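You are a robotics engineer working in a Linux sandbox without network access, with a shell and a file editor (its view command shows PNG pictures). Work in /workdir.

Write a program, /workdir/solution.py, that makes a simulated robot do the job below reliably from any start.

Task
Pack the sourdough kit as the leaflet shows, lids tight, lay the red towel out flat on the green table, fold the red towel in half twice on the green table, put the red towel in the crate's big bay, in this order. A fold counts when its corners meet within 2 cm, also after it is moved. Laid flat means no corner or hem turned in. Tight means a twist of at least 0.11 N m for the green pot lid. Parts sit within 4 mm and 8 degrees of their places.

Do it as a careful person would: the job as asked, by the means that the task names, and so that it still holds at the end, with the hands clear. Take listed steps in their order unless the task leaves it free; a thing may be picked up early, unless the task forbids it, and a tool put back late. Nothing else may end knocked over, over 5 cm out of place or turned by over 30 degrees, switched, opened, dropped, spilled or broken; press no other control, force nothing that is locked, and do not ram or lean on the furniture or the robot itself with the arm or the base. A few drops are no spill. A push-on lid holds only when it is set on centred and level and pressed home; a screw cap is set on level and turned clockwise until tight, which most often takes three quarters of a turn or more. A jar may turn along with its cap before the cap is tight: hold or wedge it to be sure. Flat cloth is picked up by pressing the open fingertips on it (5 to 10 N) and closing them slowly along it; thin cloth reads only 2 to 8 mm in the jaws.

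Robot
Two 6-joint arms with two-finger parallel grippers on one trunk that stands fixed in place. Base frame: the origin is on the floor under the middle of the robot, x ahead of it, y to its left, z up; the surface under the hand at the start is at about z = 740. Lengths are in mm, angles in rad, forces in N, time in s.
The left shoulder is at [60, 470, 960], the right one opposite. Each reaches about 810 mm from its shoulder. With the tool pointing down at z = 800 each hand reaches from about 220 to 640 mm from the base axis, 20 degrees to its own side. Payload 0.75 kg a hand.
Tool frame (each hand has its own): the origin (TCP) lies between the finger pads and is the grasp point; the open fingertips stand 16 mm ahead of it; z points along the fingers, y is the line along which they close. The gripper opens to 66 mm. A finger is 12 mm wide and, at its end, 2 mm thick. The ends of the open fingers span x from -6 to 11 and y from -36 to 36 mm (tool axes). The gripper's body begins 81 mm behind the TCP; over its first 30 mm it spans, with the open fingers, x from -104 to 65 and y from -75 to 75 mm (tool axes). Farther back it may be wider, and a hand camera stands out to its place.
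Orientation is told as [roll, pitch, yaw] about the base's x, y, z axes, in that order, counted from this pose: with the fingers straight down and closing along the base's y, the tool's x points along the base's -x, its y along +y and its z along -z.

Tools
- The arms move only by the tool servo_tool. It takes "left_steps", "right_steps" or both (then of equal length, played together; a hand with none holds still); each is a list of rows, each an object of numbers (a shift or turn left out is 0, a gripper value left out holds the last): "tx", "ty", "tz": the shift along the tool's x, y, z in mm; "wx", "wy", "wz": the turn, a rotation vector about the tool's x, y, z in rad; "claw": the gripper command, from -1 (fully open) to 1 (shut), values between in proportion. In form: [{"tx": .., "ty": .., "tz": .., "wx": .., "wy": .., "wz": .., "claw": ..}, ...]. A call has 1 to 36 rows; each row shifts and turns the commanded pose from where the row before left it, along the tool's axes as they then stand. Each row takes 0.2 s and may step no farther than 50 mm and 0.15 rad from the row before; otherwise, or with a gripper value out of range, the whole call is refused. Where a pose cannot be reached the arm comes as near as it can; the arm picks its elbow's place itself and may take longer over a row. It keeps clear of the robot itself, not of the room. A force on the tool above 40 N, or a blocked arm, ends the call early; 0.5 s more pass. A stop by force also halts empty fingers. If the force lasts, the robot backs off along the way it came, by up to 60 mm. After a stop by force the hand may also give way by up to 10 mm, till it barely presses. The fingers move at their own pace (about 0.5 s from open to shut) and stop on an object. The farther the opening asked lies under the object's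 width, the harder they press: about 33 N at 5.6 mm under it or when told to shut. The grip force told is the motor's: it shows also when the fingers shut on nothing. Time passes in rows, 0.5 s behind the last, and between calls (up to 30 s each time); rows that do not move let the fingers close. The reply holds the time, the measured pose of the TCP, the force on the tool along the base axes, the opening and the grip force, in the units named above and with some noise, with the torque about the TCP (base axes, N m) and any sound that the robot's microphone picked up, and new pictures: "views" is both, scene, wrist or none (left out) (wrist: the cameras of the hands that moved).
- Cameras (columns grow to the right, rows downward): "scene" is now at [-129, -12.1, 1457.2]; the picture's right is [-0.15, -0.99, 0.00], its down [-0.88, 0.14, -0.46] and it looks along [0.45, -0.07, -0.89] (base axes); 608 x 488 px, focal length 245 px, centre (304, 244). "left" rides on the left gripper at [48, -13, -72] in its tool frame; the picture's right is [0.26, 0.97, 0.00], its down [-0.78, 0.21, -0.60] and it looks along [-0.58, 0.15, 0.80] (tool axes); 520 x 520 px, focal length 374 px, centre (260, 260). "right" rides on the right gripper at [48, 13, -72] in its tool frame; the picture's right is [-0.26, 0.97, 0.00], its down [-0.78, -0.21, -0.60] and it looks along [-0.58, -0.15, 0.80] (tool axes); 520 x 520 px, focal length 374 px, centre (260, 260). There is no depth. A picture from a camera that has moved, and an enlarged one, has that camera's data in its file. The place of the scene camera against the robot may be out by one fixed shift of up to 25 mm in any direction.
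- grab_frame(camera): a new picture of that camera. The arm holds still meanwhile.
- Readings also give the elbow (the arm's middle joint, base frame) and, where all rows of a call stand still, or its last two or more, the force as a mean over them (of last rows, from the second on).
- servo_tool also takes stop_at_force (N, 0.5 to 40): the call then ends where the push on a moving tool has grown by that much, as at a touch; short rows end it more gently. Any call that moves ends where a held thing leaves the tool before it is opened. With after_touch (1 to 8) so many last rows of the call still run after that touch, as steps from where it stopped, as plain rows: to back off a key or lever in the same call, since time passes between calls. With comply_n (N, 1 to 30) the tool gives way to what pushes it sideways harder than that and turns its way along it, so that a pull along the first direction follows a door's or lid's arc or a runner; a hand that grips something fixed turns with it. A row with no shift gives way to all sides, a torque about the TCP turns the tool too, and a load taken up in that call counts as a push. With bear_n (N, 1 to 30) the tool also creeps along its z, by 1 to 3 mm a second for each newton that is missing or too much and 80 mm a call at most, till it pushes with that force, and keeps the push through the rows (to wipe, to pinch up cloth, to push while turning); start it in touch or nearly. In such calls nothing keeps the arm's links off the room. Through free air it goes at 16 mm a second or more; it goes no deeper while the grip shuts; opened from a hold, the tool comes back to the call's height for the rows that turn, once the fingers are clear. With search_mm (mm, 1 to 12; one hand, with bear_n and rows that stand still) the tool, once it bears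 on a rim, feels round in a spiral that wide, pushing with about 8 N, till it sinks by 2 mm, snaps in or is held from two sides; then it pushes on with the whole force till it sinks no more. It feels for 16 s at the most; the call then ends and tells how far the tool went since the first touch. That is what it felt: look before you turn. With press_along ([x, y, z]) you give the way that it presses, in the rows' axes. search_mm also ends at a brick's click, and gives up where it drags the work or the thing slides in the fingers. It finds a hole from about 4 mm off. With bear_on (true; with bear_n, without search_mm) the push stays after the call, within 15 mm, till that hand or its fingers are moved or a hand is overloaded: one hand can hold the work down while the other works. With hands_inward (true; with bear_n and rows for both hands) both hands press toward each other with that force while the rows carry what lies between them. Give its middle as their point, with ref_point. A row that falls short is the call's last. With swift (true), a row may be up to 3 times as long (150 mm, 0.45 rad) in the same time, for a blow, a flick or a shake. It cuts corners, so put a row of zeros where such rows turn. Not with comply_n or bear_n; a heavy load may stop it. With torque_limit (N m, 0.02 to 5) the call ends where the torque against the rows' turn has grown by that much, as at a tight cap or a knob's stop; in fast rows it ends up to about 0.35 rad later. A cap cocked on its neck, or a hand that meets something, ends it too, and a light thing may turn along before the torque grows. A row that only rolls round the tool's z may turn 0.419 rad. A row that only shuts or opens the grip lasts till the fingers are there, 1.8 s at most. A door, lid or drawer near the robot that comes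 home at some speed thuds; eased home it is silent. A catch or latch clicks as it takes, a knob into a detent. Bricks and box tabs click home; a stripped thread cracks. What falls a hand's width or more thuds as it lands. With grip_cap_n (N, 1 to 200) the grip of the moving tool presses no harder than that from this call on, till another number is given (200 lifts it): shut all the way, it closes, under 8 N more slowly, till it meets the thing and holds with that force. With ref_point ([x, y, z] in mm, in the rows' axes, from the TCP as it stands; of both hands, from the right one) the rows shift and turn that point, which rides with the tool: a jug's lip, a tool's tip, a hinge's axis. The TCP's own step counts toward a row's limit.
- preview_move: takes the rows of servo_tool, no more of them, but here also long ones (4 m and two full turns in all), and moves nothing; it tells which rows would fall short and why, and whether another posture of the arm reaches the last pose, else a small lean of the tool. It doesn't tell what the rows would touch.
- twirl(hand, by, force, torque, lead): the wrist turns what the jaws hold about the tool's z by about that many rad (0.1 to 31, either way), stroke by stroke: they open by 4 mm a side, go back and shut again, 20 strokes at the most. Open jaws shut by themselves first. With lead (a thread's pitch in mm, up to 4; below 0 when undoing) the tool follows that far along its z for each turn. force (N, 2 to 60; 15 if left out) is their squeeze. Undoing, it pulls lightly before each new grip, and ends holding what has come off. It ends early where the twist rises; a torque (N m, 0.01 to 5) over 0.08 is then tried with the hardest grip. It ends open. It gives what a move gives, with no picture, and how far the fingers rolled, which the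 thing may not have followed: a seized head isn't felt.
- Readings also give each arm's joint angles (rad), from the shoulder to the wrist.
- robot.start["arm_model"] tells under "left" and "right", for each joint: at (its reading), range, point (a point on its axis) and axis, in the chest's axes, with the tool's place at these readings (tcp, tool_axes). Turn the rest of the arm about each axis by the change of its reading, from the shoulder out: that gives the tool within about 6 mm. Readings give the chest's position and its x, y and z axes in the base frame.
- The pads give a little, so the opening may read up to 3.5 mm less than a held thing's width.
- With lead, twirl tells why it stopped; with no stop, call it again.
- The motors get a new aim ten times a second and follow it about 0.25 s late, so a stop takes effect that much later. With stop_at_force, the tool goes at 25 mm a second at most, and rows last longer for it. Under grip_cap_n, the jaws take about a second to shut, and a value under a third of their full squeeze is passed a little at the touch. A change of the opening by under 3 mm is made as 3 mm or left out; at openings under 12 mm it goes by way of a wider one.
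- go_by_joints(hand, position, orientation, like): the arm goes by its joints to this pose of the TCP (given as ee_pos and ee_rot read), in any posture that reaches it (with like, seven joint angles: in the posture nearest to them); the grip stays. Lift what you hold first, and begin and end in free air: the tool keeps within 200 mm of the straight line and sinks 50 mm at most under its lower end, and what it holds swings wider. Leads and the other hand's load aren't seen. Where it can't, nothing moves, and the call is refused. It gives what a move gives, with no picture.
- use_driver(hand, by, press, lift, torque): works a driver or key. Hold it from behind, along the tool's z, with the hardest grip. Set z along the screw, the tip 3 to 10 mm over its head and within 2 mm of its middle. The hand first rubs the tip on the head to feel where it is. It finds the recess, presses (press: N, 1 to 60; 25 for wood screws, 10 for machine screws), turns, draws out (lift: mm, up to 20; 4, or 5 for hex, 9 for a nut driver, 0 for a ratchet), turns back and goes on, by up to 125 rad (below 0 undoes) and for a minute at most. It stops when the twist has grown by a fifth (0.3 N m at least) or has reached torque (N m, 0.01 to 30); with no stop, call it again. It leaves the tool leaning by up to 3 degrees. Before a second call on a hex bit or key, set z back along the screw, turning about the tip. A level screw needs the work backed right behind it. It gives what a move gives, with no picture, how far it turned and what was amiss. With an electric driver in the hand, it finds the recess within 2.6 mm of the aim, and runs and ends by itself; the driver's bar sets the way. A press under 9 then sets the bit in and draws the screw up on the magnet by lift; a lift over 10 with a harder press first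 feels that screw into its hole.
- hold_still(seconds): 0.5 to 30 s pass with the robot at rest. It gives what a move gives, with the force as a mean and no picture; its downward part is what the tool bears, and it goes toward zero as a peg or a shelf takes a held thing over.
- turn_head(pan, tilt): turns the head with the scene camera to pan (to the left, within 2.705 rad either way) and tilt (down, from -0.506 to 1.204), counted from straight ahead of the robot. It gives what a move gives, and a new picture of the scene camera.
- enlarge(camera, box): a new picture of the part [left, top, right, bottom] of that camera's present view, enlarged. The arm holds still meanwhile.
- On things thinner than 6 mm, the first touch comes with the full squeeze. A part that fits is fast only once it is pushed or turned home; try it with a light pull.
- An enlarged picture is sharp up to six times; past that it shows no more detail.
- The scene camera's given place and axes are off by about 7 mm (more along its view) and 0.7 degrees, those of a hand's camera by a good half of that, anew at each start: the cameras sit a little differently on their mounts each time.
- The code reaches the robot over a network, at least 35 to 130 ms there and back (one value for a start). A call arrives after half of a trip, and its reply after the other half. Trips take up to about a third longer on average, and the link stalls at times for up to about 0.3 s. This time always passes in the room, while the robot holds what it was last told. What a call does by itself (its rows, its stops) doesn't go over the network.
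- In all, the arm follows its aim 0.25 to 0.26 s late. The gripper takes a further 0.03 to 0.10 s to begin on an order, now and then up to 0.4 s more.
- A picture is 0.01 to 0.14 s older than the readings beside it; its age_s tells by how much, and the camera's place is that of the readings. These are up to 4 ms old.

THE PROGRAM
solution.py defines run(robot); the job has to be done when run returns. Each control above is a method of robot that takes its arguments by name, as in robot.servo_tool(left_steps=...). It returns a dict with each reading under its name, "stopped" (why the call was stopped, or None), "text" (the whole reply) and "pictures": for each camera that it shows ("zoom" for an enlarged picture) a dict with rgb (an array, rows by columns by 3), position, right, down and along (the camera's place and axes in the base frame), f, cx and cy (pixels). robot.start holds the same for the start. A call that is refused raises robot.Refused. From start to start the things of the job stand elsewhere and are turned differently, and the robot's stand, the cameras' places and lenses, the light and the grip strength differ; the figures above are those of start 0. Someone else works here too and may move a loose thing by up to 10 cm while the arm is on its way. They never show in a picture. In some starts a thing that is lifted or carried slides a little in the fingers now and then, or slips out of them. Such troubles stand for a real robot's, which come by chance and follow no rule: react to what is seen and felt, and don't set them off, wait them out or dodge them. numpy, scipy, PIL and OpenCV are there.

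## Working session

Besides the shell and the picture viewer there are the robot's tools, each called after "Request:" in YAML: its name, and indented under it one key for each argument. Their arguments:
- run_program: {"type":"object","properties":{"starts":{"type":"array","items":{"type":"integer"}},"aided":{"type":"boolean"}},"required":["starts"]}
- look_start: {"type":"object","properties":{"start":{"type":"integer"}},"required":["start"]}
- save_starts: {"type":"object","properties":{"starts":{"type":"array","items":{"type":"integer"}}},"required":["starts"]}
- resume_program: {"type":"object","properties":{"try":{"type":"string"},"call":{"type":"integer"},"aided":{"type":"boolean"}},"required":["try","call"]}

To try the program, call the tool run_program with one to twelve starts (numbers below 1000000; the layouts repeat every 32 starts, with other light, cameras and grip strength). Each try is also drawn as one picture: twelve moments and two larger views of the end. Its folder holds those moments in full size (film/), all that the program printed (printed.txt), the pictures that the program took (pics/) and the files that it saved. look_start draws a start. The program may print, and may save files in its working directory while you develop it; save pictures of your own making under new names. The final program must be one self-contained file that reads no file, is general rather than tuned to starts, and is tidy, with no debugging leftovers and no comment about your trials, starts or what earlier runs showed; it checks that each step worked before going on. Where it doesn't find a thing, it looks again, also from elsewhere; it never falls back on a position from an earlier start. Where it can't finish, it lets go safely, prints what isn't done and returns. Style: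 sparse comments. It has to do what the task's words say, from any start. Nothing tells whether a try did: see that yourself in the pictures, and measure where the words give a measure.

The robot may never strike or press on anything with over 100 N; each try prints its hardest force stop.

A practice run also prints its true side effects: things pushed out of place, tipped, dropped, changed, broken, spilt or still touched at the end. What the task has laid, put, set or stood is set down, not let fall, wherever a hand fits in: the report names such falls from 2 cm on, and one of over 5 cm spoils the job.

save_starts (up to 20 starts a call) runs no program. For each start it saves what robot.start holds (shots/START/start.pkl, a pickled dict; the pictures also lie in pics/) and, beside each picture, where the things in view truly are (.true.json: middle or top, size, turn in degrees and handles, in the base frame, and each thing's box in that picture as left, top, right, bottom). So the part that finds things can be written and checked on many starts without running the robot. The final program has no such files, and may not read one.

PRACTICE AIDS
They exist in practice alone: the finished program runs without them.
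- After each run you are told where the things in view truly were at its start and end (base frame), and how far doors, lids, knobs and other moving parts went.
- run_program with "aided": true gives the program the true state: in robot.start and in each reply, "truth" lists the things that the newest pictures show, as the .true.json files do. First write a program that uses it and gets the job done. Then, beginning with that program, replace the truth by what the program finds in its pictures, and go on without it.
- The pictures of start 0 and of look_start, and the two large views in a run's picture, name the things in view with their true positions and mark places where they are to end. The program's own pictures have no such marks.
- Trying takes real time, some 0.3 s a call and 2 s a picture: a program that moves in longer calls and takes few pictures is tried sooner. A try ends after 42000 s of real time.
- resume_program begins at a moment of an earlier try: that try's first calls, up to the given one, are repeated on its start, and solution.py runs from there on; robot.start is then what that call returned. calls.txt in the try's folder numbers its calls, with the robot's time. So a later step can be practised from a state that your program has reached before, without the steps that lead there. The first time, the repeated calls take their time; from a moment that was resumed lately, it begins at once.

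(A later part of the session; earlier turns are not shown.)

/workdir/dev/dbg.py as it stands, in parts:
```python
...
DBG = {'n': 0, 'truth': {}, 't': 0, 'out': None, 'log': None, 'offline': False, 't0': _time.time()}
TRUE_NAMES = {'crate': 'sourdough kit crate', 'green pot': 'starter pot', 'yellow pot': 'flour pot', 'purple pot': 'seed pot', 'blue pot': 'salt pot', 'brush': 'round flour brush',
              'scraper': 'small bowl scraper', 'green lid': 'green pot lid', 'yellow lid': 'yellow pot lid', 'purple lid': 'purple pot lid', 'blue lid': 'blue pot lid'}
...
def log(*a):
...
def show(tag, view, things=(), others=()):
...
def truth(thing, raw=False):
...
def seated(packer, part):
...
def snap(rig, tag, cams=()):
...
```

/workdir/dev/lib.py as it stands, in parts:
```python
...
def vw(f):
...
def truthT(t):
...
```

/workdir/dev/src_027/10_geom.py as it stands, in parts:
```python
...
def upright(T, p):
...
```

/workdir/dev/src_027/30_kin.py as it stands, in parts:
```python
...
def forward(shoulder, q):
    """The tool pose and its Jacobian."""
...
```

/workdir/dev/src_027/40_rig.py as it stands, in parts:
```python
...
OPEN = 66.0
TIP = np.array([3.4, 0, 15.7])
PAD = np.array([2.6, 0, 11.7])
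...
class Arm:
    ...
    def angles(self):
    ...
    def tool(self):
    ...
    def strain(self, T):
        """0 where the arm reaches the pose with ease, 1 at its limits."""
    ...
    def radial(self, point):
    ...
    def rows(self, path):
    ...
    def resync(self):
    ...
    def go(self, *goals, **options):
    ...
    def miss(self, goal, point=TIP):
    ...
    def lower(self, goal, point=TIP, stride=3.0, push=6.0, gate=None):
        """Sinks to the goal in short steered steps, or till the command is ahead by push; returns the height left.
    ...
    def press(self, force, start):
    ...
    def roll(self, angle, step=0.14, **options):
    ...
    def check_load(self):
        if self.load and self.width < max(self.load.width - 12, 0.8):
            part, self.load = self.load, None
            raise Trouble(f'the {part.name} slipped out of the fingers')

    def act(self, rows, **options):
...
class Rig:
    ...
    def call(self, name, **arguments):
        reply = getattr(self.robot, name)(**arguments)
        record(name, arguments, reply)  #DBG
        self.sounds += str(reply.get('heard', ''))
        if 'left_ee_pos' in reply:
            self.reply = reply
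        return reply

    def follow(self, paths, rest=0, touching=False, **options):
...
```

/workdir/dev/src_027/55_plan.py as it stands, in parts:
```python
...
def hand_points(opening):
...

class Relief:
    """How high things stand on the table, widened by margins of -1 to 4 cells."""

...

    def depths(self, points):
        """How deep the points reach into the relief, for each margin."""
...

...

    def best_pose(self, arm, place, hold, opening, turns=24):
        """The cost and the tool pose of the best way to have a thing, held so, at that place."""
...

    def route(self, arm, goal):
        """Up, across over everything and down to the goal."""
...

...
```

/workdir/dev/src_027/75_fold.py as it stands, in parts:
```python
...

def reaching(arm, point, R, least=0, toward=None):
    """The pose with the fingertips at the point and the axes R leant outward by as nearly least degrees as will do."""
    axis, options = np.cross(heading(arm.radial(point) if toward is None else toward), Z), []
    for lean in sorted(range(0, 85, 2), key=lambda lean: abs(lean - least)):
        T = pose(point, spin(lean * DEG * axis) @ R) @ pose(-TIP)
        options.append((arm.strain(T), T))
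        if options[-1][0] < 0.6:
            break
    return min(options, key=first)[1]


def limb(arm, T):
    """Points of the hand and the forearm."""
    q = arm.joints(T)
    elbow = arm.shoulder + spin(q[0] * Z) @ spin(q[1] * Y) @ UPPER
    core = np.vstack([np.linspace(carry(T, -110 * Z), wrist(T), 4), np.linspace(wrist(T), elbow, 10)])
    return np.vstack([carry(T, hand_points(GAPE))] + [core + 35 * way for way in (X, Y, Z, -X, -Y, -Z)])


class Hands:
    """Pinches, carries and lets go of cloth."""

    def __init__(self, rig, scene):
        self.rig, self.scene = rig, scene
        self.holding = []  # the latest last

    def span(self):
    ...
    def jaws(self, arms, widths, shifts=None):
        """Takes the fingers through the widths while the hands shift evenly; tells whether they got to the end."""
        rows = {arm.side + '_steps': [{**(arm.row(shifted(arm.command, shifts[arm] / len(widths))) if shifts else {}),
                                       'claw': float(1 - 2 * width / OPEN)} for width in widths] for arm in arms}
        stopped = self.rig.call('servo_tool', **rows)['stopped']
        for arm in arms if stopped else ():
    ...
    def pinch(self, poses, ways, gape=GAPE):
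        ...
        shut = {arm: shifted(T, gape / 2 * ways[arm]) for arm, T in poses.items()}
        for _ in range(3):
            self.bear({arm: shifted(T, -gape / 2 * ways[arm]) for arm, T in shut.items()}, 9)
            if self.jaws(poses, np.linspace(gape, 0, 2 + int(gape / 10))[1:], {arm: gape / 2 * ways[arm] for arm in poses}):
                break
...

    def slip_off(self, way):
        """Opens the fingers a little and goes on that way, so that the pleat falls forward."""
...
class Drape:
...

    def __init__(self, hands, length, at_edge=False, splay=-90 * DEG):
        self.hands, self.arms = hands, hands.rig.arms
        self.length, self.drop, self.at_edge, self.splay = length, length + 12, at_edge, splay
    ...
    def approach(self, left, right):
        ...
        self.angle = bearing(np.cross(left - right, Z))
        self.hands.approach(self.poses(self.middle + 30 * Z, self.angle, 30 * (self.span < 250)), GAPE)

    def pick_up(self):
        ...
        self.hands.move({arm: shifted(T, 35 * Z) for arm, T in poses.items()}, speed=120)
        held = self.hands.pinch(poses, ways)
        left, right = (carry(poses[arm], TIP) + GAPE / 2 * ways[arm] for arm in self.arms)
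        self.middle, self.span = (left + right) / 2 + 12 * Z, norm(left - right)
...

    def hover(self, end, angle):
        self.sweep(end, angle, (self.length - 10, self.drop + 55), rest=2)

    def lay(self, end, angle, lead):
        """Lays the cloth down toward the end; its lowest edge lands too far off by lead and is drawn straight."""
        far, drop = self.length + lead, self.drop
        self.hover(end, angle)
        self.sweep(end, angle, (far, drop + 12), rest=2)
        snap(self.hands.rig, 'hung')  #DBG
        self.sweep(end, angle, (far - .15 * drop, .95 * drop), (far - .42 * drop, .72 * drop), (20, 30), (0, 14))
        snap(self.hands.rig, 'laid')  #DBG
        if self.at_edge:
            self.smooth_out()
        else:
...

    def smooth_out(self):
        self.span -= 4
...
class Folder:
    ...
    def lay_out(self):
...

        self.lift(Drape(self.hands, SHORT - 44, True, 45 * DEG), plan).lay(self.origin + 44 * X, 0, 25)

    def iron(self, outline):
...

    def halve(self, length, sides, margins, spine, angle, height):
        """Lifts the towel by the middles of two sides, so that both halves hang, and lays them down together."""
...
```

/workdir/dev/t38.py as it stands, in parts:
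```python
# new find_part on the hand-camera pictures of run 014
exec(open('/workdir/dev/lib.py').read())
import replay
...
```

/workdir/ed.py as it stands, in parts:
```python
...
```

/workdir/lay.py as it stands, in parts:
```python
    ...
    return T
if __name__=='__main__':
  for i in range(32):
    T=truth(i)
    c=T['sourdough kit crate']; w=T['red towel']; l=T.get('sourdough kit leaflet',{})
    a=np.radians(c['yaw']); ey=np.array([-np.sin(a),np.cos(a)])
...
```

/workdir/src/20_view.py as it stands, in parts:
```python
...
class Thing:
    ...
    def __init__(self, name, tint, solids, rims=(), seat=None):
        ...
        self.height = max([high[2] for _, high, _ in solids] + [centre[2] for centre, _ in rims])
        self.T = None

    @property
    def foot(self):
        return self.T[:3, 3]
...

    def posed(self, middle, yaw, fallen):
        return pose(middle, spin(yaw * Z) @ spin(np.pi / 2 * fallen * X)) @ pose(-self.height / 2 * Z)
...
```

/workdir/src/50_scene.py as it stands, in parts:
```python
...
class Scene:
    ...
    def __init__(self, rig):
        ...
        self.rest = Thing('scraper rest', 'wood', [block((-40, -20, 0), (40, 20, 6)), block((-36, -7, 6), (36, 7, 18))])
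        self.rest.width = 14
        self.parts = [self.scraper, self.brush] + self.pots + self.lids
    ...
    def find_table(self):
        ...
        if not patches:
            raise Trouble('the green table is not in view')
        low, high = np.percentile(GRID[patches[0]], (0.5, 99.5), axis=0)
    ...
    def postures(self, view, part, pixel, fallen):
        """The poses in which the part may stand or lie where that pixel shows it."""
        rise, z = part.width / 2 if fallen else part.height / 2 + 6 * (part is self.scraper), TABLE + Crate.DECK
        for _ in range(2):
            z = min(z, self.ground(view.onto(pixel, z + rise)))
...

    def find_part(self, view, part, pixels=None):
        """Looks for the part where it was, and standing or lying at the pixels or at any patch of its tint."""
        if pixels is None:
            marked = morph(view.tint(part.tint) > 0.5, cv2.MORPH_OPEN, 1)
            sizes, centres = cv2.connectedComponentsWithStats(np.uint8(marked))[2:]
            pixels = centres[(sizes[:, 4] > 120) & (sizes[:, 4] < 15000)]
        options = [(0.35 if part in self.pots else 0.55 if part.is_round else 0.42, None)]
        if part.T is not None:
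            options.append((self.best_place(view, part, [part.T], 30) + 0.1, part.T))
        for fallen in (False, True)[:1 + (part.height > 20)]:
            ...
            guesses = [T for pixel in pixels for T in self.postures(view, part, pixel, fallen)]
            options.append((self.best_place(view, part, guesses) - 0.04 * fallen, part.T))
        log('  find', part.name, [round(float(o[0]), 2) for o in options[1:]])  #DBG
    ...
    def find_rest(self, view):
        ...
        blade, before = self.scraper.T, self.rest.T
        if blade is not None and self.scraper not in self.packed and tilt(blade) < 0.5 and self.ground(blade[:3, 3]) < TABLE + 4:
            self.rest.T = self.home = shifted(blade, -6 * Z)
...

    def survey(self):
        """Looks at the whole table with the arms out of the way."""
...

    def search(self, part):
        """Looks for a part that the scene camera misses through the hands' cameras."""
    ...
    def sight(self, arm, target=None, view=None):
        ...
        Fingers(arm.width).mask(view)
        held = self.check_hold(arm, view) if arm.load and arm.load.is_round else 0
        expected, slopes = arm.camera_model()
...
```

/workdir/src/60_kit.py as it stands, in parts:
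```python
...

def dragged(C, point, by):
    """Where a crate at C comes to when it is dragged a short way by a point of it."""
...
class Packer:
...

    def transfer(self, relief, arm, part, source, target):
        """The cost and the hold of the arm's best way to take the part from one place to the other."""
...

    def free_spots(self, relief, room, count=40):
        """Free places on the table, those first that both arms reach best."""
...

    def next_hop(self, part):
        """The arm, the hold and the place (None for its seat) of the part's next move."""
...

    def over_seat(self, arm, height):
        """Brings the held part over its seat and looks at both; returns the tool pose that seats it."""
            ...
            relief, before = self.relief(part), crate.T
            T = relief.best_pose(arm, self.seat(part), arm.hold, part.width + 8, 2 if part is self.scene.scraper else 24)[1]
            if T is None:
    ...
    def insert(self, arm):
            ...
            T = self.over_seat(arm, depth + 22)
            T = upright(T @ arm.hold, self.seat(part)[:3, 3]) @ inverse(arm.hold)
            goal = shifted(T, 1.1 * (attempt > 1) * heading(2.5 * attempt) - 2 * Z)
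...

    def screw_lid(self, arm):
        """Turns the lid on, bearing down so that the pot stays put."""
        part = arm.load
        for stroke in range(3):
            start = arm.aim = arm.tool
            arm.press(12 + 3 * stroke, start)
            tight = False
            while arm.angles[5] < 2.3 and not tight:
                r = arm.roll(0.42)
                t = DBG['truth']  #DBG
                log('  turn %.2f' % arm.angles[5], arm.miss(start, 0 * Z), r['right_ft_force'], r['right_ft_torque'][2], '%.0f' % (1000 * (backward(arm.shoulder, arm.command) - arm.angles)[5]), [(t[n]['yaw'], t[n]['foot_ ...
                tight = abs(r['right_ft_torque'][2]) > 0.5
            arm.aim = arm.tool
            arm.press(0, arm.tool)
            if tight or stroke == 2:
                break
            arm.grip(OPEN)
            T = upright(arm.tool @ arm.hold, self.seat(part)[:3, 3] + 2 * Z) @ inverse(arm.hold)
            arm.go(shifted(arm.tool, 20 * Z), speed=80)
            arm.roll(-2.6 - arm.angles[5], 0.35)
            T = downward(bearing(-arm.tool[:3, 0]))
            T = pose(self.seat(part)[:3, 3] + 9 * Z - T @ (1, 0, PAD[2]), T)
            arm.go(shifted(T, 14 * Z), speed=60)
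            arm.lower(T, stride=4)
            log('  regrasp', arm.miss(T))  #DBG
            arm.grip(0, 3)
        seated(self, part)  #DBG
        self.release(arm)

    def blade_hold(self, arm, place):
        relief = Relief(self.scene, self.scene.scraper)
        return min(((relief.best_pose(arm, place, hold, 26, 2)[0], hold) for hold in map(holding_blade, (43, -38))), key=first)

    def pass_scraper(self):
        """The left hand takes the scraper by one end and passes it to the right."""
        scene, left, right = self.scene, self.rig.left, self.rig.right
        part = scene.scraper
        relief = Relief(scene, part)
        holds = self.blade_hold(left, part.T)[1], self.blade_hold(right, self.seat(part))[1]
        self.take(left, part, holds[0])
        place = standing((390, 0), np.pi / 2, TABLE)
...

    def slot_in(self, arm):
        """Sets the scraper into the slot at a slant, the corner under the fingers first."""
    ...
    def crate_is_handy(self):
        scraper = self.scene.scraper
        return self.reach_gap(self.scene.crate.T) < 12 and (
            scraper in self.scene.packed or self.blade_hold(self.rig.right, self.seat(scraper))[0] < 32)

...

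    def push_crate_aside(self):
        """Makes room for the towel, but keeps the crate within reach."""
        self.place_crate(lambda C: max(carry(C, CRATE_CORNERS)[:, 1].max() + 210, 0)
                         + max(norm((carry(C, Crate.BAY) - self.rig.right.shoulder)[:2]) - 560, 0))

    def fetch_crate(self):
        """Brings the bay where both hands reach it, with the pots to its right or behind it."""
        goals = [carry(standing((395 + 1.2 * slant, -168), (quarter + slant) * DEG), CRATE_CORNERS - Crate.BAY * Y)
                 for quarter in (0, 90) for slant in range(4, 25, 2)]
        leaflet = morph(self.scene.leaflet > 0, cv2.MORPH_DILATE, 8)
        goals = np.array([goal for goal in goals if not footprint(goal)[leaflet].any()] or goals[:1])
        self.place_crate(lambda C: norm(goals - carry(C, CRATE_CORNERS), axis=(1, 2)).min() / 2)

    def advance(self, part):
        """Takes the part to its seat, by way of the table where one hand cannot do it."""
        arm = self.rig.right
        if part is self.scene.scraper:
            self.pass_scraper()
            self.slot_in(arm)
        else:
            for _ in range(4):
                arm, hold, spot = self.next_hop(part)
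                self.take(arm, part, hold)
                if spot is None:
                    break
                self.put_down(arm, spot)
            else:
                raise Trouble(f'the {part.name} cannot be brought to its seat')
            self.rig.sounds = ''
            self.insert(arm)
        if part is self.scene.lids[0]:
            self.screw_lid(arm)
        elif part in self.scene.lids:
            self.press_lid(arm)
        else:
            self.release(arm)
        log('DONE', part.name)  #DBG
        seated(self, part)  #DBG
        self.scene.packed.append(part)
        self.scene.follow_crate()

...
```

View /workdir/v/a.png

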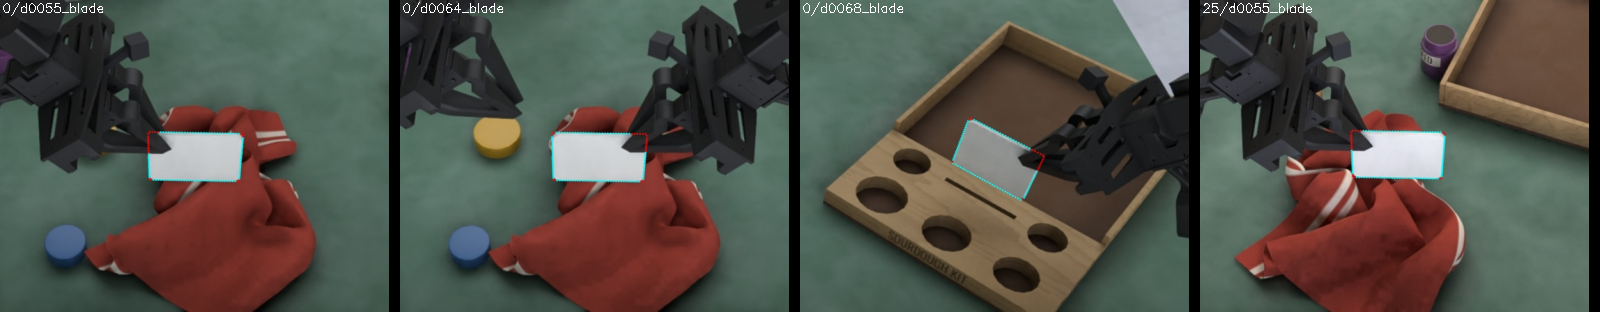

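```bash
cd /workdir && python3 - <<'E'
from ed import *
f='src/50_scene.py'
sub(f,'''        if pixels is None:
            marked''','''        options = [(0.2, None)]
        if pixels is None:
            options = [(0.3 if part in self.pots else 0.52 if part.is_round else 0.42, None)]
            marked''')
sub(f,'''        options = [(0.35 if part in self.pots else 0.55 if part.is_round else 0.42, None)]
''','')
sub(f,'''        rise, z = part.width / 2 if fallen else part.height / 2 + 6 * (part is self.scraper), TABLE + Crate.DECK
''','''        rise = part.width / 2 if fallen else part.height / 2 + 6 * (part is self.scraper and not part.was_held)
        z = TABLE + Crate.DECK
''')
sub(f,"if blade is not None and self.scraper not in self.packed and tilt(blade) < 0.5 and self.ground(blade[:3, 3]) < TABLE + 4:","if blade is not None and not self.scraper.was_held and tilt(blade) < 0.5:")
sub(f,"self.rest.width = 14","self.rest.width, self.rest.turns = 14, 1")
sub(f,"""        if arm.load and arm.load.is_round else 0"""[8:],"if arm.load and arm.load.is_round else 0")
sub('src/20_view.py','''        self.T = None

    @property
    def foot''','''        self.turns = 24 if self.is_round else 2
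        self.T, self.was_held = None, False

    @property
    def foot''')
sub('src/20_view.py','''    def posed(''','''    def girth(self, hold):
        """Its width between the fingers when hold is its pose in the tool frame."""
        return self.height if abs(hold[1, 2]) > 0.7 else self.width

    def posed(''')
sub('src/40_rig.py','max(self.load.width - 12, 0.8)','max(self.load.girth(self.hold) - 12, 0.8)')
sub('src/40_rig.py','''        reply = getattr(self.robot, name)(**arguments)
''','''        try:
            reply = getattr(self.robot, name)(**arguments)
        except self.robot.Refused as refusal:
            for arm in self.arms:
                arm.resync()
            raise Trouble(f'a call was refused: {refusal}') from None
''')
f='src/55_plan.py'
between(f,'class Relief:','    def depths(','''def reaching(arm, point, R, least=0, toward=None):
    """The pose with the fingertips at the point and the axes R leant outward by as nearly least degrees as will do."""
    axis, options = np.cross(heading(arm.radial(point) if toward is None else toward), Z), []
    for lean in sorted(range(0, 85, 2), key=lambda lean: abs(lean - least)):
        T = pose(point, spin(lean * DEG * axis) @ R) @ pose(-TIP)
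        options.append((arm.strain(T), T))
        if options[-1][0] < 0.6:
            break
    return min(options, key=first)[1]


class Relief:
    """How high things stand on the table, widened by margins of -1 to 4 cells; the first leaves out the soft towel."""

    def __init__(self, scene, *without):
        hard = TABLE + scene.leaflet
        hard[GRID[..., 0] < PLATE[0]] = PLATE[1]
        for thing in scene.known:
            if thing not in without:
                for corners in thing.corners():
                    corners = carry(thing.T, corners)
                    hard = np.maximum(hard, footprint(corners) * np.float32(corners[:, 2].max()))
        self.rig, self.heights = scene.rig, hard if 'towel' in without else np.maximum(hard, TABLE + scene.towel)
        self.maps = np.array([cv2.erode(hard, disk(1))] + [cv2.dilate(self.heights, disk(margin)) for margin in range(5)])

''')
between('src/75_fold.py','def reaching(','def limb(','')
between(f,'    def best_pose(','    def route(','''    def best_pose(self, arm, part, place, hold, play):
        """The cost and the tool pose of the best way to have the part, held so, at that place, with play for the fingers."""
        points, best = hand_points(min(part.girth(hold) + play, OPEN)), (np.inf, None)
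        for turn in range(part.turns):
            T = place @ pose(R=spin(2 * np.pi * turn / part.turns * Z)) @ inverse(hold)
            if abs(T[2, 1]) < 0.15:
                best = min(best, (self.cost(arm, T, points), T), key=first)
        return best

''')
f='src/60_kit.py'
between(f,'LEANS = ','def dragged(','''LEANS = 0, 10, 20, 27, 34, 40, 46
HOLE_DEPTH = Crate.DECK - Crate.FLOOR


def holding(part, lean):
    """The pose of a part in the tool frame when the tool leans that many degrees from its axis."""
    height = max(part.height - 20, 27.5) if part.height > 20 else 7 + lean / 30 if part.is_round else 13
    R = downward(0, lean * DEG)
    return inverse(pose(height * Z - R @ PAD, R))


def holding_blade(lean):
    """The same for the standing scraper, held by one end; below 0 the hand's camera is on top."""
    R = downward(np.pi * (lean < 0), lean * DEG)
    return inverse(pose([-28, 0, 46] - R @ PAD, R))


def holding_flat(lean, end):
    """The same for the scraper lying flat, held by its long edges near one end."""
    R = spin(-np.pi / 2 * X) @ downward(np.pi * (lean * end > 0), lean * DEG)
    return inverse(pose([18 * end, abs(lean) / 8 - 1.8, 30] - R @ TIP, R))


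''')
between(f,'    def transfer(','    def free_spots(','''    def holds(self, part, source, target):
        if part is self.scene.rest:
            return [holding(part, lean) @ turn for lean in range(-36, 46, 9) for turn in (pose(), HALF_TURN)]
        if part is self.scene.scraper:
            return ([holding_blade(lean) for lean in (43, -38)] if tilt(source) < 1 else
                    [holding_flat(lean, end) for lean in range(-35, 46, 10) for end in (1, -1)])
        if target[2, 3] > TABLE + 4 and tilt(target) < 1:
            return [holding(part, lean) for lean in LEANS[:1 if part is self.scene.lids[0] else 4] if tilt(source) < 1]
        leans = LEANS if tilt(source) < 1 else np.outer((38, 46, 54, 62, 75, 90, 105, 120, 135), (1, -1)).ravel()
        return [holding(part, lean) for lean in leans]

    def transfer(self, relief, arm, part, *places):
        """The cost and the hold of the arm's best way to take the part at the first place and bring it to the last."""
        best = np.inf, None
        for hold in self.holds(part, places[0], places[-1]):
            cost = 0
            for place, play in zip(places, (22, 10)):
                if cost < best[0]:
                    effort, T = relief.best_pose(arm, part, place, hold, play)
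                    cost += effort if T is None or part is self.scene.scraper else effort + 20 * (np.pi - tilt(T))
            best = min(best, (cost, hold), key=first)
        return best

''')
between(f,'    def next_hop(','    def over_seat(','''    def waypoints(self, relief, part):
        """Places on the table from which the part is better off, each with the cost of going on from there."""
        right, fallen = self.rig.right, tilt(part.T) > 1
        for spot in itertools.chain(self.free_spots(relief, part.radius + 14, 25), self.free_spots(relief, part.radius + 4, 25)):
            onward = self.transfer(relief, right, part, spot, self.seat(part))[0]
            distance, now = (norm((T[:3, 3] - right.shoulder)[:2]) for T in (spot, part.T))
            if fallen or norm(spot[:3, 3] - part.foot) > 30 and (onward < np.inf or distance < now - 40):
                yield (onward if onward < np.inf else max(distance - 400, 150)), spot
        for spot in self.free_spots(relief, part.height / 2 + 22, 25 * fallen):
            for arm in self.rig.arms:
                yield 250, part.posed(spot[:3, 3] + part.radius * Z, arm.radial(spot[:3, 3]) - np.pi / 2, True)

    def next_hop(self, part):
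        """The arm, the hold and the place (None for its seat) of the part's next move."""
        relief, right = self.relief(part), self.rig.right
        best, tried = (*self.transfer(relief, right, part, part.T, self.seat(part)), right, None), 0
        for onward, spot in self.waypoints(relief, part):
            if best[0] < 45 + 8 * tried:
                break
            for arm in self.rig.arms:
                effort, hold = self.transfer(relief, arm, part, part.T, spot)
                best = min(best, (35 + effort + onward, hold, arm, spot), key=first)
                tried += hold is not None
        cost, hold, arm, spot = best
        if hold is None:
            raise Trouble(f'no hand can take the {part.name}')
        log('hop', part.name, part.foot, arm.side, 'lean %.0f' % (180 - tilt(hold) / DEG), 'to', spot if spot is None else spot[:3, 3], 'cost %.0f' % cost)  #DBG
        return arm, hold, spot

    def take(self, arm, part, hold):
        """Picks the part up, unless the hand's camera shows it to lie otherwise; tells which."""
        before = part.T
        T = None if hold is None else self.relief(part).best_pose(arm, part, part.T, hold, 22)[1]
        if T is None:
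            raise Trouble(f'the {part.name} cannot be reached')
        rise = max(part.top + 14 - carry(T, TIP)[2], 24)
        self.rig.park([other for other in self.rig.arms if other is not arm])
        arm.grip(part.girth(hold) + 22)
        Relief(self.scene).travel({arm: shifted(T, rise * Z)})
        self.scene.sight(arm, part)
        change = gap(before, settled(before, part.T) if part.is_round else part.T)
        if norm(change[:3]) > 7 or norm(change[3:]) > 0.25:
            return False
        T = nudged(before, change) @ inverse(before) @ T
        truth(part)  #DBG
        arm.go(shifted(T, (rise - 6) * Z), shifted(T, 14 * Z), speed=70)
        if arm.lower(shifted(T, -2 * Z) if part.top - carry(T, TIP)[2] < 5 else T, stride=5, push=8) > 5:
            raise Trouble(f'the fingers do not pass the {part.name}')
        if arm.miss(T)[2] < -2.5:
            arm.go(T, speed=20, rest=1)
        log('taking', part.name, arm.miss(T))  #DBG
        self.clasp(arm, part)
        arm.go(shifted(T, 18 * Z), speed=50)
        arm.check_load()
        return True

    def clasp(self, arm, part):
        hold = inverse(arm.tool) @ part.T
        girth, middle = part.girth(hold), carry(hold, part.height / 2 * Z)
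        arm.grip(girth + 9)
        arm.grip(0, 3)
        log('took', part.name, arm.width)  #DBG
        if not max(girth - 6, 1) < arm.width < girth + 3:
            raise Trouble(f'the fingers missed the {part.name}')
        if not part.is_round:
            across = hold[:3, np.abs(hold[1, :3]).argmax()]
            hold = pose(middle, spin(np.cross(across, np.sign(across[1]) * Y))) @ pose(-middle) @ hold
        arm.load, arm.hold, part.was_held = part, shifted(hold, -middle[1] * Y), True

    def release(self, arm, away=40 * Z):
        if arm.load:
            arm.load.T = arm.tool @ arm.hold
        arm.load = None
        arm.grip(min(arm.width + 11, OPEN), 2)
        arm.go(shifted(arm.tool, away), speed=120)

    def put_down(self, arm, spot):
        part = arm.load
        relief = Relief(self.scene, part)
        T = relief.best_pose(arm, part, spot, arm.hold, 8)[1]
        if T is None:
            raise Trouble(f'no room to set the {part.name} down')
        relief.travel({arm: shifted(T, 16 * Z)})
        self.scene.sight(arm)
        spot = settled(T @ arm.hold, spot)
        T = spot @ inverse(arm.hold)
        arm.go(shifted(T, 7 * Z), speed=50)
        arm.lower(shifted(T, -2 * Z), arm.hold[:3, 3], stride=4, push=5)
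        log('put', part.name, arm.miss(T))  #DBG
        self.release(arm)
        truth(part)  #DBG
        part.T = spot

''')
sub(f,"relief.best_pose(arm, self.seat(part), arm.hold, part.width + 8, 2 if part is self.scene.scraper else 24)[1]","relief.best_pose(arm, part, self.seat(part), arm.hold, 8)[1]")
sub(f,"T = upright(T @ arm.hold, self.seat(part)[:3, 3]) @ inverse(arm.hold)","T = settled(T @ arm.hold, self.seat(part)) @ inverse(arm.hold)")
between(f,'    def screw_lid(','    def slot_in(','''    def screw_lid(self, arm):
        """Turns the lid on, bearing down so that the pot turns along only once the lid is tight."""
        part, twists, tight = arm.load, [], False
        for force in (12, 15, 18, 21, 24):
            start = arm.aim = arm.tool
            arm.press(force, start)
            while arm.angles[5] < 2.3 and not tight:
                twists.append(abs(arm.roll(0.42)['right_ft_torque'][2]))
                log('  turn %.2f' % arm.angles[5], arm.miss(start, 0 * Z), twists[-1], [(t['yaw'], t['foot_top_z'][0], t['tilt']) for t in map(DBG['truth'].get, ('green pot lid', 'starter pot')) if t])  #DBG
                tight = len(twists) > 12 and min(twists[-3:]) > np.percentile(twists, 35) + 0.14
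            arm.aim = arm.tool
            arm.press(0, arm.tool)
            if tight:
                return self.release(arm)
            arm.grip(OPEN)
            arm.go(shifted(arm.tool, 20 * Z), speed=80)
            arm.roll(-2.6 - arm.angles[5], 0.35)
            R = downward(bearing(-arm.tool[:3, 0]))
            T = pose(self.seat(part)[:3, 3] + 9 * Z - R @ (1, 0, PAD[2]), R)
            arm.go(shifted(T, 14 * Z), speed=60)
            arm.lower(T, stride=4, push=12)
            log('  regrasp', arm.miss(T))  #DBG
            arm.grip(0, 3)
        self.release(arm)
        raise Trouble(f'the {part.name} does not come tight')

    def blade_hold(self):
        """The cost and the hold of the right hand's best way to put the scraper into its slot."""
        part = self.scene.scraper
        return self.transfer(self.relief(part), self.rig.right, part, self.seat(part))

    def hand_over(self, giver, taker, hold):
        """The hands meet over the middle of the table, and the taker grips the scraper's free end."""
        part, relief = giver.load, self.relief(giver.load)
        hold = max((hold, hold @ HALF_TURN), key=lambda hold: norm(gap(inverse(hold), inverse(giver.hold))[:3]))
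        R = Rotation.align_vectors([[0, -arm.sign, -1.1] for arm in (giver, taker)], [giver.hold[2, :3], hold[2, :3]])[0]
        place = pose([390, 0, TABLE], R.as_matrix())
        place[2, 3] += max(relief.depths(carry(place, next(part.corners())))[-1] + 25, 80)
        relief.travel({giver: place @ inverse(giver.hold)})
        self.scene.check_blade(giver)
        T = part.T @ inverse(hold)
        taker.grip(34)
        relief.travel({taker: T @ pose(-70 * Z)})
        giver.check_load()
        taker.go(T @ pose(-25 * Z), speed=70)
        taker.go(T, speed=40, rest=1)
        log('handover', taker.miss(T), giver.strain(giver.tool), taker.strain(T))  #DBG
        part.T = giver.tool @ giver.hold
        self.clasp(taker, part)
        self.release(giver, -70 * giver.tool[:3, 2])
        self.scene.check_blade(taker)
        self.rig.park([giver])

    def pass_scraper(self):
        """Brings the scraper by way of the left hand into the right; tells whether it lay where it was expected."""
        part, left, right = self.scene.scraper, self.rig.left, self.rig.right
        _, hold, arm = min(((*self.transfer(self.relief(part), arm, part, part.T), arm) for arm in self.rig.arms), key=first)
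        if not self.take(arm, part, hold):
            return False
        if arm is right:
            self.hand_over(right, left, holding_blade(43))
        self.hand_over(left, right, self.blade_hold()[1])
        return True

''')
sub(f,"self.blade_hold(self.rig.right, self.seat(scraper))[0] < 32","self.blade_hold()[0] < 32")
sub(f,'''        scraper = self.scene.scraper
        return self.reach_gap(self.scene.crate.T) < 12 and (
            scraper in self.scene.packed or self.blade_hold()[0] < 32)''','''        return self.reach_gap(self.scene.crate.T) < 12 and (self.scene.scraper in self.scene.packed or self.blade_hold()[0] < 32)''')
between(f,'    def push_crate_aside(',None,'''    def push_crate_aside(self):
        """Makes room for the towel, with the bay toward it and within reach."""
        self.place_crate(lambda C: max(carry(C, CRATE_CORNERS)[:, 1].max() + 210, 0)
                         + max(norm((carry(C, Crate.BAY) - self.rig.right.shoulder)[:2]) - 560, 0)
                         + 2 * max(abs(wrap(bearing(C[:3, 0]) - 10 * DEG)) / DEG - 20, 0))

    def fetch_crate(self):
        """Brings the bay where both hands reach it, with the pots to its right."""
        goals = np.array([carry(standing((395 + 1.2 * slant, -168), slant * DEG), CRATE_CORNERS - Crate.BAY * Y)
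                          for slant in range(4, 19, 2)])
        self.place_crate(lambda C: norm(goals - carry(C, CRATE_CORNERS), axis=(1, 2)).min() / 2)

    def move_rest(self, places, is_done):
        rest, arm = self.scene.rest, self.rig.left
        for _ in range(6):
            if rest.T is None or is_done(rest.T):
                return
            try:
                relief = self.relief(rest)
                options = [(*self.transfer(relief, arm, rest, rest.T, place), place) for place in places]
                _, hold, place = min(options, key=lambda option: option[0] - option[2][1, 3])
                if self.take(arm, rest, hold):
                    self.put_down(arm, place)
            except Trouble as trouble:
                log('TROUBLE', trouble)  #DBG
                self.let_go()
            self.scene.survey()
            truth(rest)  #DBG
        raise Trouble('the scraper rest cannot be moved')

    def set_rest_aside(self):
        """Takes the scraper's rest out of the towel's way."""
        near, left, _ = carry(self.scene.table.T, [-350, 600, 0])
        y = min(left - 42, 500)
        places = [standing((x, y - 22 * abs(np.sin(yaw))), yaw) for x in (near + 110, 480) for yaw in np.arange(8) * np.pi / 4]
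        self.move_rest(places, lambda T: T[1, 3] > min(y - 35, 410))

    def put_rest_back(self):
        home = self.scene.home
        self.move_rest([home], lambda T: norm(gap(home, T)[:3]) < 15 and norm(gap(home, T)[3:]) < 10 * DEG)

    def fetch(self, part):
        """Gets the part into the right hand, by way of the table where one hand cannot do it."""
        for _ in range(8):
            if part is self.scene.scraper:
                if self.pass_scraper():
                    return
                continue
            arm, hold, spot = self.next_hop(part)
            if self.take(arm, part, hold):
                if spot is None:
                    return
                self.put_down(arm, spot)
        raise Trouble(f'the {part.name} cannot be brought to its seat')

    def advance(self, part):
        arm = self.rig.right
        if part in self.scene.lids or norm(part.foot - self.seat(part)[:3, 3]) > 4:
            self.fetch(part)
            self.rig.sounds = ''
            self.slot_in(arm) if part is self.scene.scraper else self.insert(arm)
            if part is self.scene.lids[0]:
                self.screw_lid(arm)
            elif part in self.scene.lids:
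                self.press_lid(arm)
            else:
                self.release(arm)
        log('DONE', part.name)  #DBG
        seated(self, part)  #DBG
        self.scene.packed.append(part)
        self.scene.follow_crate()

    def let_go(self):
        """Sets down whatever the hands hold, and lifts them clear."""
        for arm in sorted(self.rig.arms, key=lambda arm: bool(arm.load)):
            if arm.load:
                relief = Relief(self.scene, arm.load)
                spots = list(self.free_spots(relief, arm.load.radius + 14))
                spots += [arm.load.posed(spot[:3, 3] + arm.load.width / 2 * Z, yaw, True) for spot in spots for yaw in range(6)]
                with contextlib.suppress(Trouble, ValueError):
                    self.put_down(arm, min(spots, key=lambda T: relief.best_pose(arm, arm.load, T, arm.hold, 8)[0] + 99 * tilt(T)))
            if arm.load or arm.tool[2, 3] < 860:
                self.release(arm)
            self.rig.park([arm])

    def pack(self):
        scene, drags = self.scene, 0
        for _ in range(len(scene.parts) + 20):
            part = next((part for part in scene.parts if part not in scene.packed), None)
            if part is None:
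                return
            try:
                if part.T is None:
                    scene.search(part)
                if drags < 5 and not self.crate_is_handy():
                    drags += 1
                    self.drag_crate(self.shortfall)
                else:
                    self.advance(part)
            except Trouble as trouble:
                log('TROUBLE', trouble)  #DBG
                self.let_go()
            scene.survey(part)
            truth(part); truth(scene.crate)  #DBG
        raise Trouble('not packed: ' + ', '.join(part.name for part in scene.parts if part not in scene.packed))
''')
f='src/50_scene.py'
between(f,'    def survey(','    def search(','''    def check_seat(self, view, part):
        """Takes a part off the packed ones if it clearly lies somewhere else."""
        self.find_part(view, part, trust=0.35)
        if part.T is not None and norm(part.middle - carry(self.crate.T @ part.seat, part.height / 2 * Z)) > 35:
            log('UNPACKED', part.name)  #DBG
            self.packed.remove(part)
        self.follow_crate()

    def survey(self, handled=None):
        """Looks at the whole table with the arms out of the way."""
        self.rig.park()
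        if self.table.T is None:
            view = self.find_table()
        else:
            view = self.overview()
            self.find_crate(view)
        self.find_clutter(view)
        if handled in self.packed:
            self.check_seat(view, handled)
        wanted = [part for part in self.parts[::-1] if part not in self.packed]
        for part in wanted:
            self.find_part(view, part)
        align(view, {part: LOOSE for part in wanted if part.T is not None}, self.known)
        self.find_rest(view)
        show('survey', view, self.known + [self.table], self.known)  #DBG

''')
sub(f,"def find_part(self, view, part, pixels=None):","def find_part(self, view, part, pixels=None, trust=0.1):")
sub(f,"[part.T], 30) + 0.1,","[part.T], 30) + trust,")
sub('src/40_rig.py','''            part, self.load = self.load, None
''','''            part, self.load = self.load, None
            part.T = None
''')
E
grep -n "upright(" src/*.py
```

```text
(no output)
```

```bash
cd /workdir && python3 - <<'E'
from ed import *
f='src/50_scene.py'
sub(f,'''            options.append((self.best_place(view, part, guesses) - 0.04''','''            if part.was_held and part in self.parts and not fallen:
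                guesses.append(self.crate.T @ part.seat)
            options.append((self.best_place(view, part, guesses) - 0.04''')
f='src/75_fold.py'
between(f,'''        rows = {arm.side + '_steps': [{**(arm.row''','''        stopped = self.rig.call''','''        rows = {arm.side + '_steps': [{'claw': float(1 - 2 * width / OPEN)} for width in widths] for arm in arms}
        for arm, shift in (shifts or {}).items():
            path = [shifted(arm.aim, (k + 1) / len(widths) * shift) for k in range(len(widths)) if shift.any()]
            for row, step in zip(rows[arm.side + '_steps'], arm.rows(path)):
                row.update(step)
''')
sub(f,"2 + int(gape / 10))[1:]","2 + int(gape / stride))[1:]")
sub(f,'''        for _ in range(3):
            self.bear({arm: shifted(T, -gape''','''        stride = 5 if np.any(list(ways.values())) else 10
        for _ in range(3):
            self.bear({arm: shifted(T, -gape''')
between(f,'    def slip_off(','    def let_go(','''    def slip_off(self, way, pleat=25):
        """Opens the fingers a little and goes on that way, so that a pleat of that height falls forward."""
        self.jaws(self.holding, (14, 24))
        self.withdraw(self.holding, (pleat * (0.55 * way + 0.24 * Z), (pleat / 2 + 17) * way + 45 * Z))

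''')
sub(f,'''at_edge=False, splay=-90 * DEG):
        self.hands, self.arms = hands, hands.rig.arms''','''at_edge=False, splay=-90 * DEG, gape=GAPE):
        self.hands, self.arms, self.gape = hands, hands.rig.arms, gape''')
sub(f,"30 * (self.span < 250)), GAPE)","30 * (self.span < 250)), self.gape)")
sub(f,"held = self.hands.pinch(poses, ways)","held = self.hands.pinch(poses, ways, self.gape)")
sub(f,"TIP) + GAPE / 2 * ways[arm] for","TIP) + self.gape / 2 * ways[arm] for")
between(f,'    def hover(','    def smooth_out(self):','''    def lay(self, end, angle, lead):
        """Lays the cloth down toward the end. Its lowest edge lands too far off by lead and is brushed back at once."""
        drop = self.drop
        self.sweep(end, angle, (drop + lead - 22, drop + 55))
        self.sweep(end, angle, (drop + lead, drop + 40), (drop + lead, drop + 7), speed=100, rest=2)
        snap(self.hands.rig, 'hung')  #DBG
        self.sweep(end, angle, (drop - 50, drop - 25), (.45 * drop, .63 * drop), (.18 * drop, .33 * drop), (15, 26), (0, 14), speed=120)
        snap(self.hands.rig, 'laid')  #DBG

''')
sub(f,'''        self.lift(Drape(self.hands, SHORT - 44, True, 45 * DEG), plan).lay(self.origin + 44 * X, 0, 25)
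''','''        drape = self.lift(Drape(self.hands, SHORT - 44, True, 45 * DEG), plan)
        drape.lay(self.origin + 44 * X, 0, 13)
        drape.smooth_out()
''')
between(f,'    def halve(',None,'''    def halve(self, length, sides, margins, spine, angle, lead, height):
        """Lifts the towel by the middles of two sides, so that both halves hang, and lays them down together."""
        def plan(outline, deeper):
            left, right = outline.middles()[sides]
            along = unit(left - right)
            return np.array([left - (margins[0] + deeper) * along, right + margins[1] * along]) + 2.5 * np.cross(along, Z)

        self.lift(Drape(self.hands, (length - GAPE) / 2), plan, height).lay(spine + GAPE / 2 * heading(angle), angle, lead)
        self.hands.slip_off(-heading(angle))
        return self.look(height + 3)

    def fold_lengthwise(self):
        """Leaves the doubled towel aslant, so that each hand reaches the middle of one long side."""
        x = max(self.origin[0] + 65, 355)
        outline = self.halve(SHORT, [3, 1], (18, 18), np.array([x, 1.3 * x - 376, TABLE]), 25 * DEG, 20, 2)
        log('fold1', np.int32(outline.stripe_depths(*outline.corners[[1, 2]])))  #DBG
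        return outline.measures(LONG, SHORT / 2, 22)

    def fold_across(self):
        spine = np.array([max(self.origin[0] + 15, 310), 145, TABLE])
        return self.halve(LONG, [2, 0], (20, 12), spine, -15 * DEG, 48, 5).measures(SHORT / 2, LONG / 2, 22)

    def stow(self):
        """Scoops the folded towel up by its last fold and draws it into the bay over the far wall, which combs it."""
        def plan(outline, deeper):
            left, right = outline.corners[[3, 0]]
            along = unit(left - right)
            return np.array([left - 22 * along, right + 16 * along]) + (gape / 2 - 10 + deeper) * np.cross(along, Z)

        gape = OPEN
        gape = DBG.get('gape', gape)  #DBG
        crate = self.scene.crate
        angle = bearing(crate.T[:3, 0])
        drape = self.lift(Drape(self.hands, LONG / 2 - gape + 10, True, gape=gape), plan, 8)
        drape.lay(carry(crate.T, Crate.BAY) - (drape.length - LONG / 4) * heading(angle), angle, 48)
        self.hands.slip_off(-heading(angle), gape - 15)
        return self.look(12).measures(SHORT / 2, LONG / 2, 28)
''')
E
cat > dev/t13.py <<'E'
exec(open('/workdir/dev/lib.py').read())
import lay
class Fake:
    def __init__(s,i): s.start=pickle.load(open(f'/workdir/shots/{i}/start.pkl','rb'))
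def world(i):
    rig=Rig(Fake(i)); s=Scene(rig); T=lay.truth(i)
    s.table.T=standing(T.get('green table',{'top':[600,-70]})['top'])
    for t in [s.crate,s.rest]+s.parts:
        n=TRUE_NAMES.get(t.name,t.name)
        if n in T: t.T=truthT(T[n])
    s.rest.T=s.home=shifted(s.scraper.T,-6*Z)
    v=vw(f'/workdir/shots/{i}/pics/000_scene.png'); s.find_clutter(v)
    patch=np.maximum(footprint(np.array(T['red towel']['corners'])),s.towel>0)>0
    s.towel=np.float32(patch*np.minimum(15+1.5*CELL*ndimage.distance_transform_edt(patch),60)); s.leaflet=0*s.towel
    return rig,s,Packer(rig,s)
if __name__=='__main__':
  log=lambda *a:None
  for i in map(int,sys.argv[1:]):
    rig,s,p=world(i); t0=time.time(); out=[i]
    def drag(shortfall,overhang=24):
        path=p.plan_drag(shortfall,overhang); b=shortfall(s.crate.T); s.crate.T=path[-1]@inverse(path[0])@s.crate.T; s.follow_crate(); g=gap(path[0],path[-1]); out.append('[%.0f>%.0f]'%(b,shortfall(s.crate.T)))
    def take(arm,part,hold):
        if hold is None: raise Trouble('no hold')
        out.append(arm.side[0]+'%.0f'%(180-tilt(hold)/DEG)); p.part=part; return True
    def put(arm,spot): p.part.T=spot
    p.drag_crate,p.take,p.put_down,p.let_go,s.survey=drag,take,put,lambda:out.append('T'),lambda *a:None
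    try:
        for k in range(4):
            if p.crate_is_handy(): break
            drag(p.shortfall)
        out.append('blade %.0f %.0f'%(p.transfer(p.relief(s.scraper),rig.left,s.scraper,s.scraper.T)[0],p.blade_hold()[0]))
        s.packed.append(s.scraper); s.follow_crate()
        for part in s.parts[1:]:
            if 'hops' in os.environ:
                try: p.fetch(part)
                except Trouble as e: out.append('FAIL')
                out.append('|')
            s.packed.append(part); s.follow_crate()
        if 'hops' not in os.environ:
            out.append('aside'); p.push_crate_aside(); out.append((np.int32(s.crate.foot[:2]).tolist(),int(bearing(s.crate.T[:3,0])/DEG),'edge',s.table.foot[1]-600))
            out.append('rest'); p.set_rest_aside(); out.append(np.int32(s.rest.foot[:2]))
            f=Folder(rig,s); s.towel=30*footprint(carry(standing((max(f.origin[0]+15,310),145),-15*DEG),[[0,-90,0],[0,90,0],[200,90,0],[200,-90,0]]))
            out.append('fetch'); p.fetch_crate(); p.put_rest_back()
    except Trouble as e: out.append('TROUBLE '+str(e))
    print(*[str(o).replace('np.float64','') for o in out],'%.0fs'%(time.time()-t0),flush=True)
E
cd dev; export OMP_NUM_THREADS=1 OPENBLAS_NUM_THREADS=1; (timeout 280 python3 t13.py $(seq 0 15) > /tmp/a0.txt 2>&1 & timeout 280 python3 t13.py $(seq 16 31) > /tmp/a1.txt 2>&1; wait); cat /tmp/a0.txt /tmp/a1.txt
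```

```text
Traceback (most recent call last):
  File "/workdir/dev/t13.py", line 19, in <module>
    rig,s,p=world(i); t0=time.time(); out=[i]
            ~~~~~^^^
  File "/workdir/dev/t13.py", line 6, in world
    rig=Rig(Fake(i)); s=Scene(rig); T=lay.truth(i)
                                      ~~~~~~~~~^^^
  File "/workdir/lay.py", line 5, in truth
    for t in json.load(open(f'shots/{i}/pics/000_{c}.true.json'))['things']: T.setdefault(t['name'],t)
                       ~~~~^^^^^^^^^^^^^^^^^^^^^^^^^^^^^^^^^^^^^
FileNotFoundError: [Errno 2] No such file or directory: 'shots/0/pics/000_scene.true.json'
Traceback (most recent call last):
  File "/workdir/dev/t13.py", line 19, in <module>
    rig,s,p=world(i); t0=time.time(); out=[i]
            ~~~~~^^^
  File "/workdir/dev/t13.py", line 6, in world
    rig=Rig(Fake(i)); s=Scene(rig); T=lay.truth(i)
                                      ~~~~~~~~~^^^
  File "/workdir/lay.py", line 5, in truth
    for t in json.load(open(f'shots/{i}/pics/000_{c}.true.json'))['things']: T.setdefault(t['name'],t)
                       ~~~~^^^^^^^^^^^^^^^^^^^^^^^^^^^^^^^^^^^^^
FileNotFoundError: [Errno 2] No such file or directory: 'shots/16/pics/000_scene.true.json'
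```

```bash
cd /workdir; cat > both.sh <<'E'
export OMP_NUM_THREADS=1 OPENBLAS_NUM_THREADS=1; (timeout 500 python3 $1 $(seq 0 15) > /tmp/a0.txt 2>&1 & timeout 500 python3 $1 $(seq 16 31) > /tmp/a1.txt 2>&1; wait); cat /tmp/a0.txt /tmp/a1.txt
E
bash both.sh dev/t13.py | cut -c1-260
```

```text
0 blade 1 23 aside [294>240] [240>160] [160>97] [97>19] ([415, -461], -19, 'edge', (-670.0)) rest l0 [480 488] fetch [251>47] [47>13] l0 4s
1 blade 2 2 aside [269>133] [133>92] [92>87] [87>84] [84>84] [84>84] [84>84] [84>42] [42>0] ([376, -415], 2, 'edge', (-520.0)) rest l0 [480 500] fetch [188>14] l0 4s
2 blade 2 4 aside [336>203] [203>129] [129>81] [81>4] ([439, -449], -12, 'edge', (-620.0)) rest [533 440] fetch [232>31] [31>9] 3s
3 [53>0] blade 0 4 aside [135>0] ([525, -486], -6, 'edge', (-720.0)) rest l0 [480 438] fetch [287>64] [64>10] l0 3s
4 [85>0] blade 2 1 aside [376>234] [234>162] [162>88] [88>34] [34>0] ([614, -451], 27, 'edge', (-570.0)) rest [417 414] fetch [290>69] [69>12] 6s
5 [32>0] blade 3 2 aside [160>98] [98>52] [52>0] ([491, -527], -7, 'edge', (-770.0)) rest l0 [480 388] fetch [313>93] [93>8] l0 4s
6 blade 1 2 aside [215>92] [92>16] ([388, -597], -18, 'edge', (-720.0)) rest l0 [480 438] fetch [378>159] [159>19] l0 3s
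7 [82>0] blade 2 2 aside [89>12] ([567, -480], 35, 'edge', (-670.0)) rest l0 [480 488] fetch [295>81] [81>7] l0 4s
8 [147>5] blade 1 5 aside [285>204] [204>127] [127>53] [53>1] ([404, -451], 30, 'edge', (-670.0)) rest l0 [480 488] fetch [232>30] [30>17] l0 5s
9 [79>0] blade 1 2 aside [117>46] [46>2] ([592, -439], 28, 'edge', (-720.0)) rest l0 [480 438] fetch [267>49] [49>9] l0 5s
10 [128>13] blade 1 9 aside [170>0] ([494, -431], 2, 'edge', (-520.0)) rest [305 435] fetch [219>8] 2s
11 [205>59] [59>0] blade 3 4 aside [382>233] [233>161] [161>88] [88>48] [48>0] ([635, -442], 28, 'edge', (-570.0)) rest l0 [480 500] fetch [297>79] [79>11] l0 7s
12 blade 3 1 aside [236>165] [165>91] [91>15] ([398, -473], -17, 'edge', (-720.0)) rest l0 [480 438] fetch [258>45] [45>10] l0 4s
13 blade 1 12 aside [316>244] [244>168] [168>112] [112>31] [31>0] ([436, -470], -7, 'edge', (-770.0)) rest l0 [480 388] fetch [247>32] [32>12] l0 6s
14 [122>0] blade 2 2 aside [118>48] [48>3] ([606, -438], 29, 'edge', (-570.0)) rest [498 427] fetch [276>56] [56>10] 5s
15 [149>3] blade 4 3 aside [109>36] [36>0] ([563, -519], 27, 'edge', (-820.0)) rest l0 [480 338] fetch [321>103] [103>16] l0 5s
16 [63>3] blade 2 4 aside [328>246] [246>178] [178>102] [102>53] [53>12] ([458, -456], 35, 'edge', (-570.0)) rest [368 425] fetch [241>25] [25>14] 6s
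17 blade 3 2 aside [219>103] [103>54] [54>5] ([370, -532], -12, 'edge', (-620.0)) rest l0 [480 500] fetch [311>95] [95>13] l0 3s
18 [53>0] blade 2 2 aside [114>43] [43>0] ([446, -456], 28, 'edge', (-620.0)) rest l0 [480 500] fetch [234>18] l0 4s
19 blade 1 11 aside [178>0] ([594, -423], 4, 'edge', (-520.0)) rest [409 494] fetch [259>36] [36>9] 2s
20 [135>0] blade 1 3 aside [260>192] [192>113] [113>50] [50>0] ([419, -453], 28, 'edge', (-670.0)) rest l0 [480 488] fetch [231>14] l0 5s
21 [74>0] blade 1 3 aside [122>50] [50>10] ([640, -464], 34, 'edge', (-720.0)) rest l0 [480 438] fetch [321>103] [103>11] l0 5s
22 [54>0] blade 5 5 aside [260>191] [191>113] [113>39] [39>0] ([466, -473], 29, 'edge', (-770.0)) rest l0 [480 388] fetch [253>43] [43>10] l0 6s
23 blade 2 1 aside [155>9] ([410, -444], -14, 'edge', (-620.0)) rest l0 [480 500] fetch [228>27] [27>12] l0 3s
24 blade 2 2 aside [225>93] [93>90] [90>84] [84>85] [85>85] [85>85] [85>41] [41>0] ([393, -417], 1, 'edge', (-520.0)) rest l0 [480 500] fetch [189>22] [22>10] l0 4s
25 [58>5] blade 2 6 aside [92>0] ([458, -454], 26, 'edge', (-570.0)) rest l0 [480 500] fetch [232>27] [27>13] l0 3s
26 blade 2 2 aside [309>107] [107>20] ([390, -463], -20, 'edge', (-570.0)) rest l0 [480 500] fetch [253>45] [45>14] l0 2s
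27 blade 2 5 aside ([485, -457], 25, 'edge', (-670.0)) rest l0 [480 488] fetch [237>23] [23>14] l0 2s
28 blade 1 2 aside [241>108] [108>74] [74>0] ([413, -431], -9, 'edge', (-620.0)) rest l0 [480 500] fetch [209>16] l0 3s
29 [58>0] blade 2 7 aside [480>274] [274>229] [229>156] [156>84] [84>18] ([521, -465], 38, 'edge', (-570.0)) rest [349 444] fetch [267>51] [51>8] 6s
30 blade 1 4 aside [321>212] [212>155] [155>104] [104>18] ([420, -444], -19, 'edge', (-620.0)) rest l0 [480 500] fetch [234>37] [37>9] l0 4s
31 blade 0 7 aside [274>202] [202>125] [125>50] [50>4] ([633, -437], 27, 'edge', (-770.0)) rest l0 [480 388] fetch [292>75] [75>11] l0 5s
```

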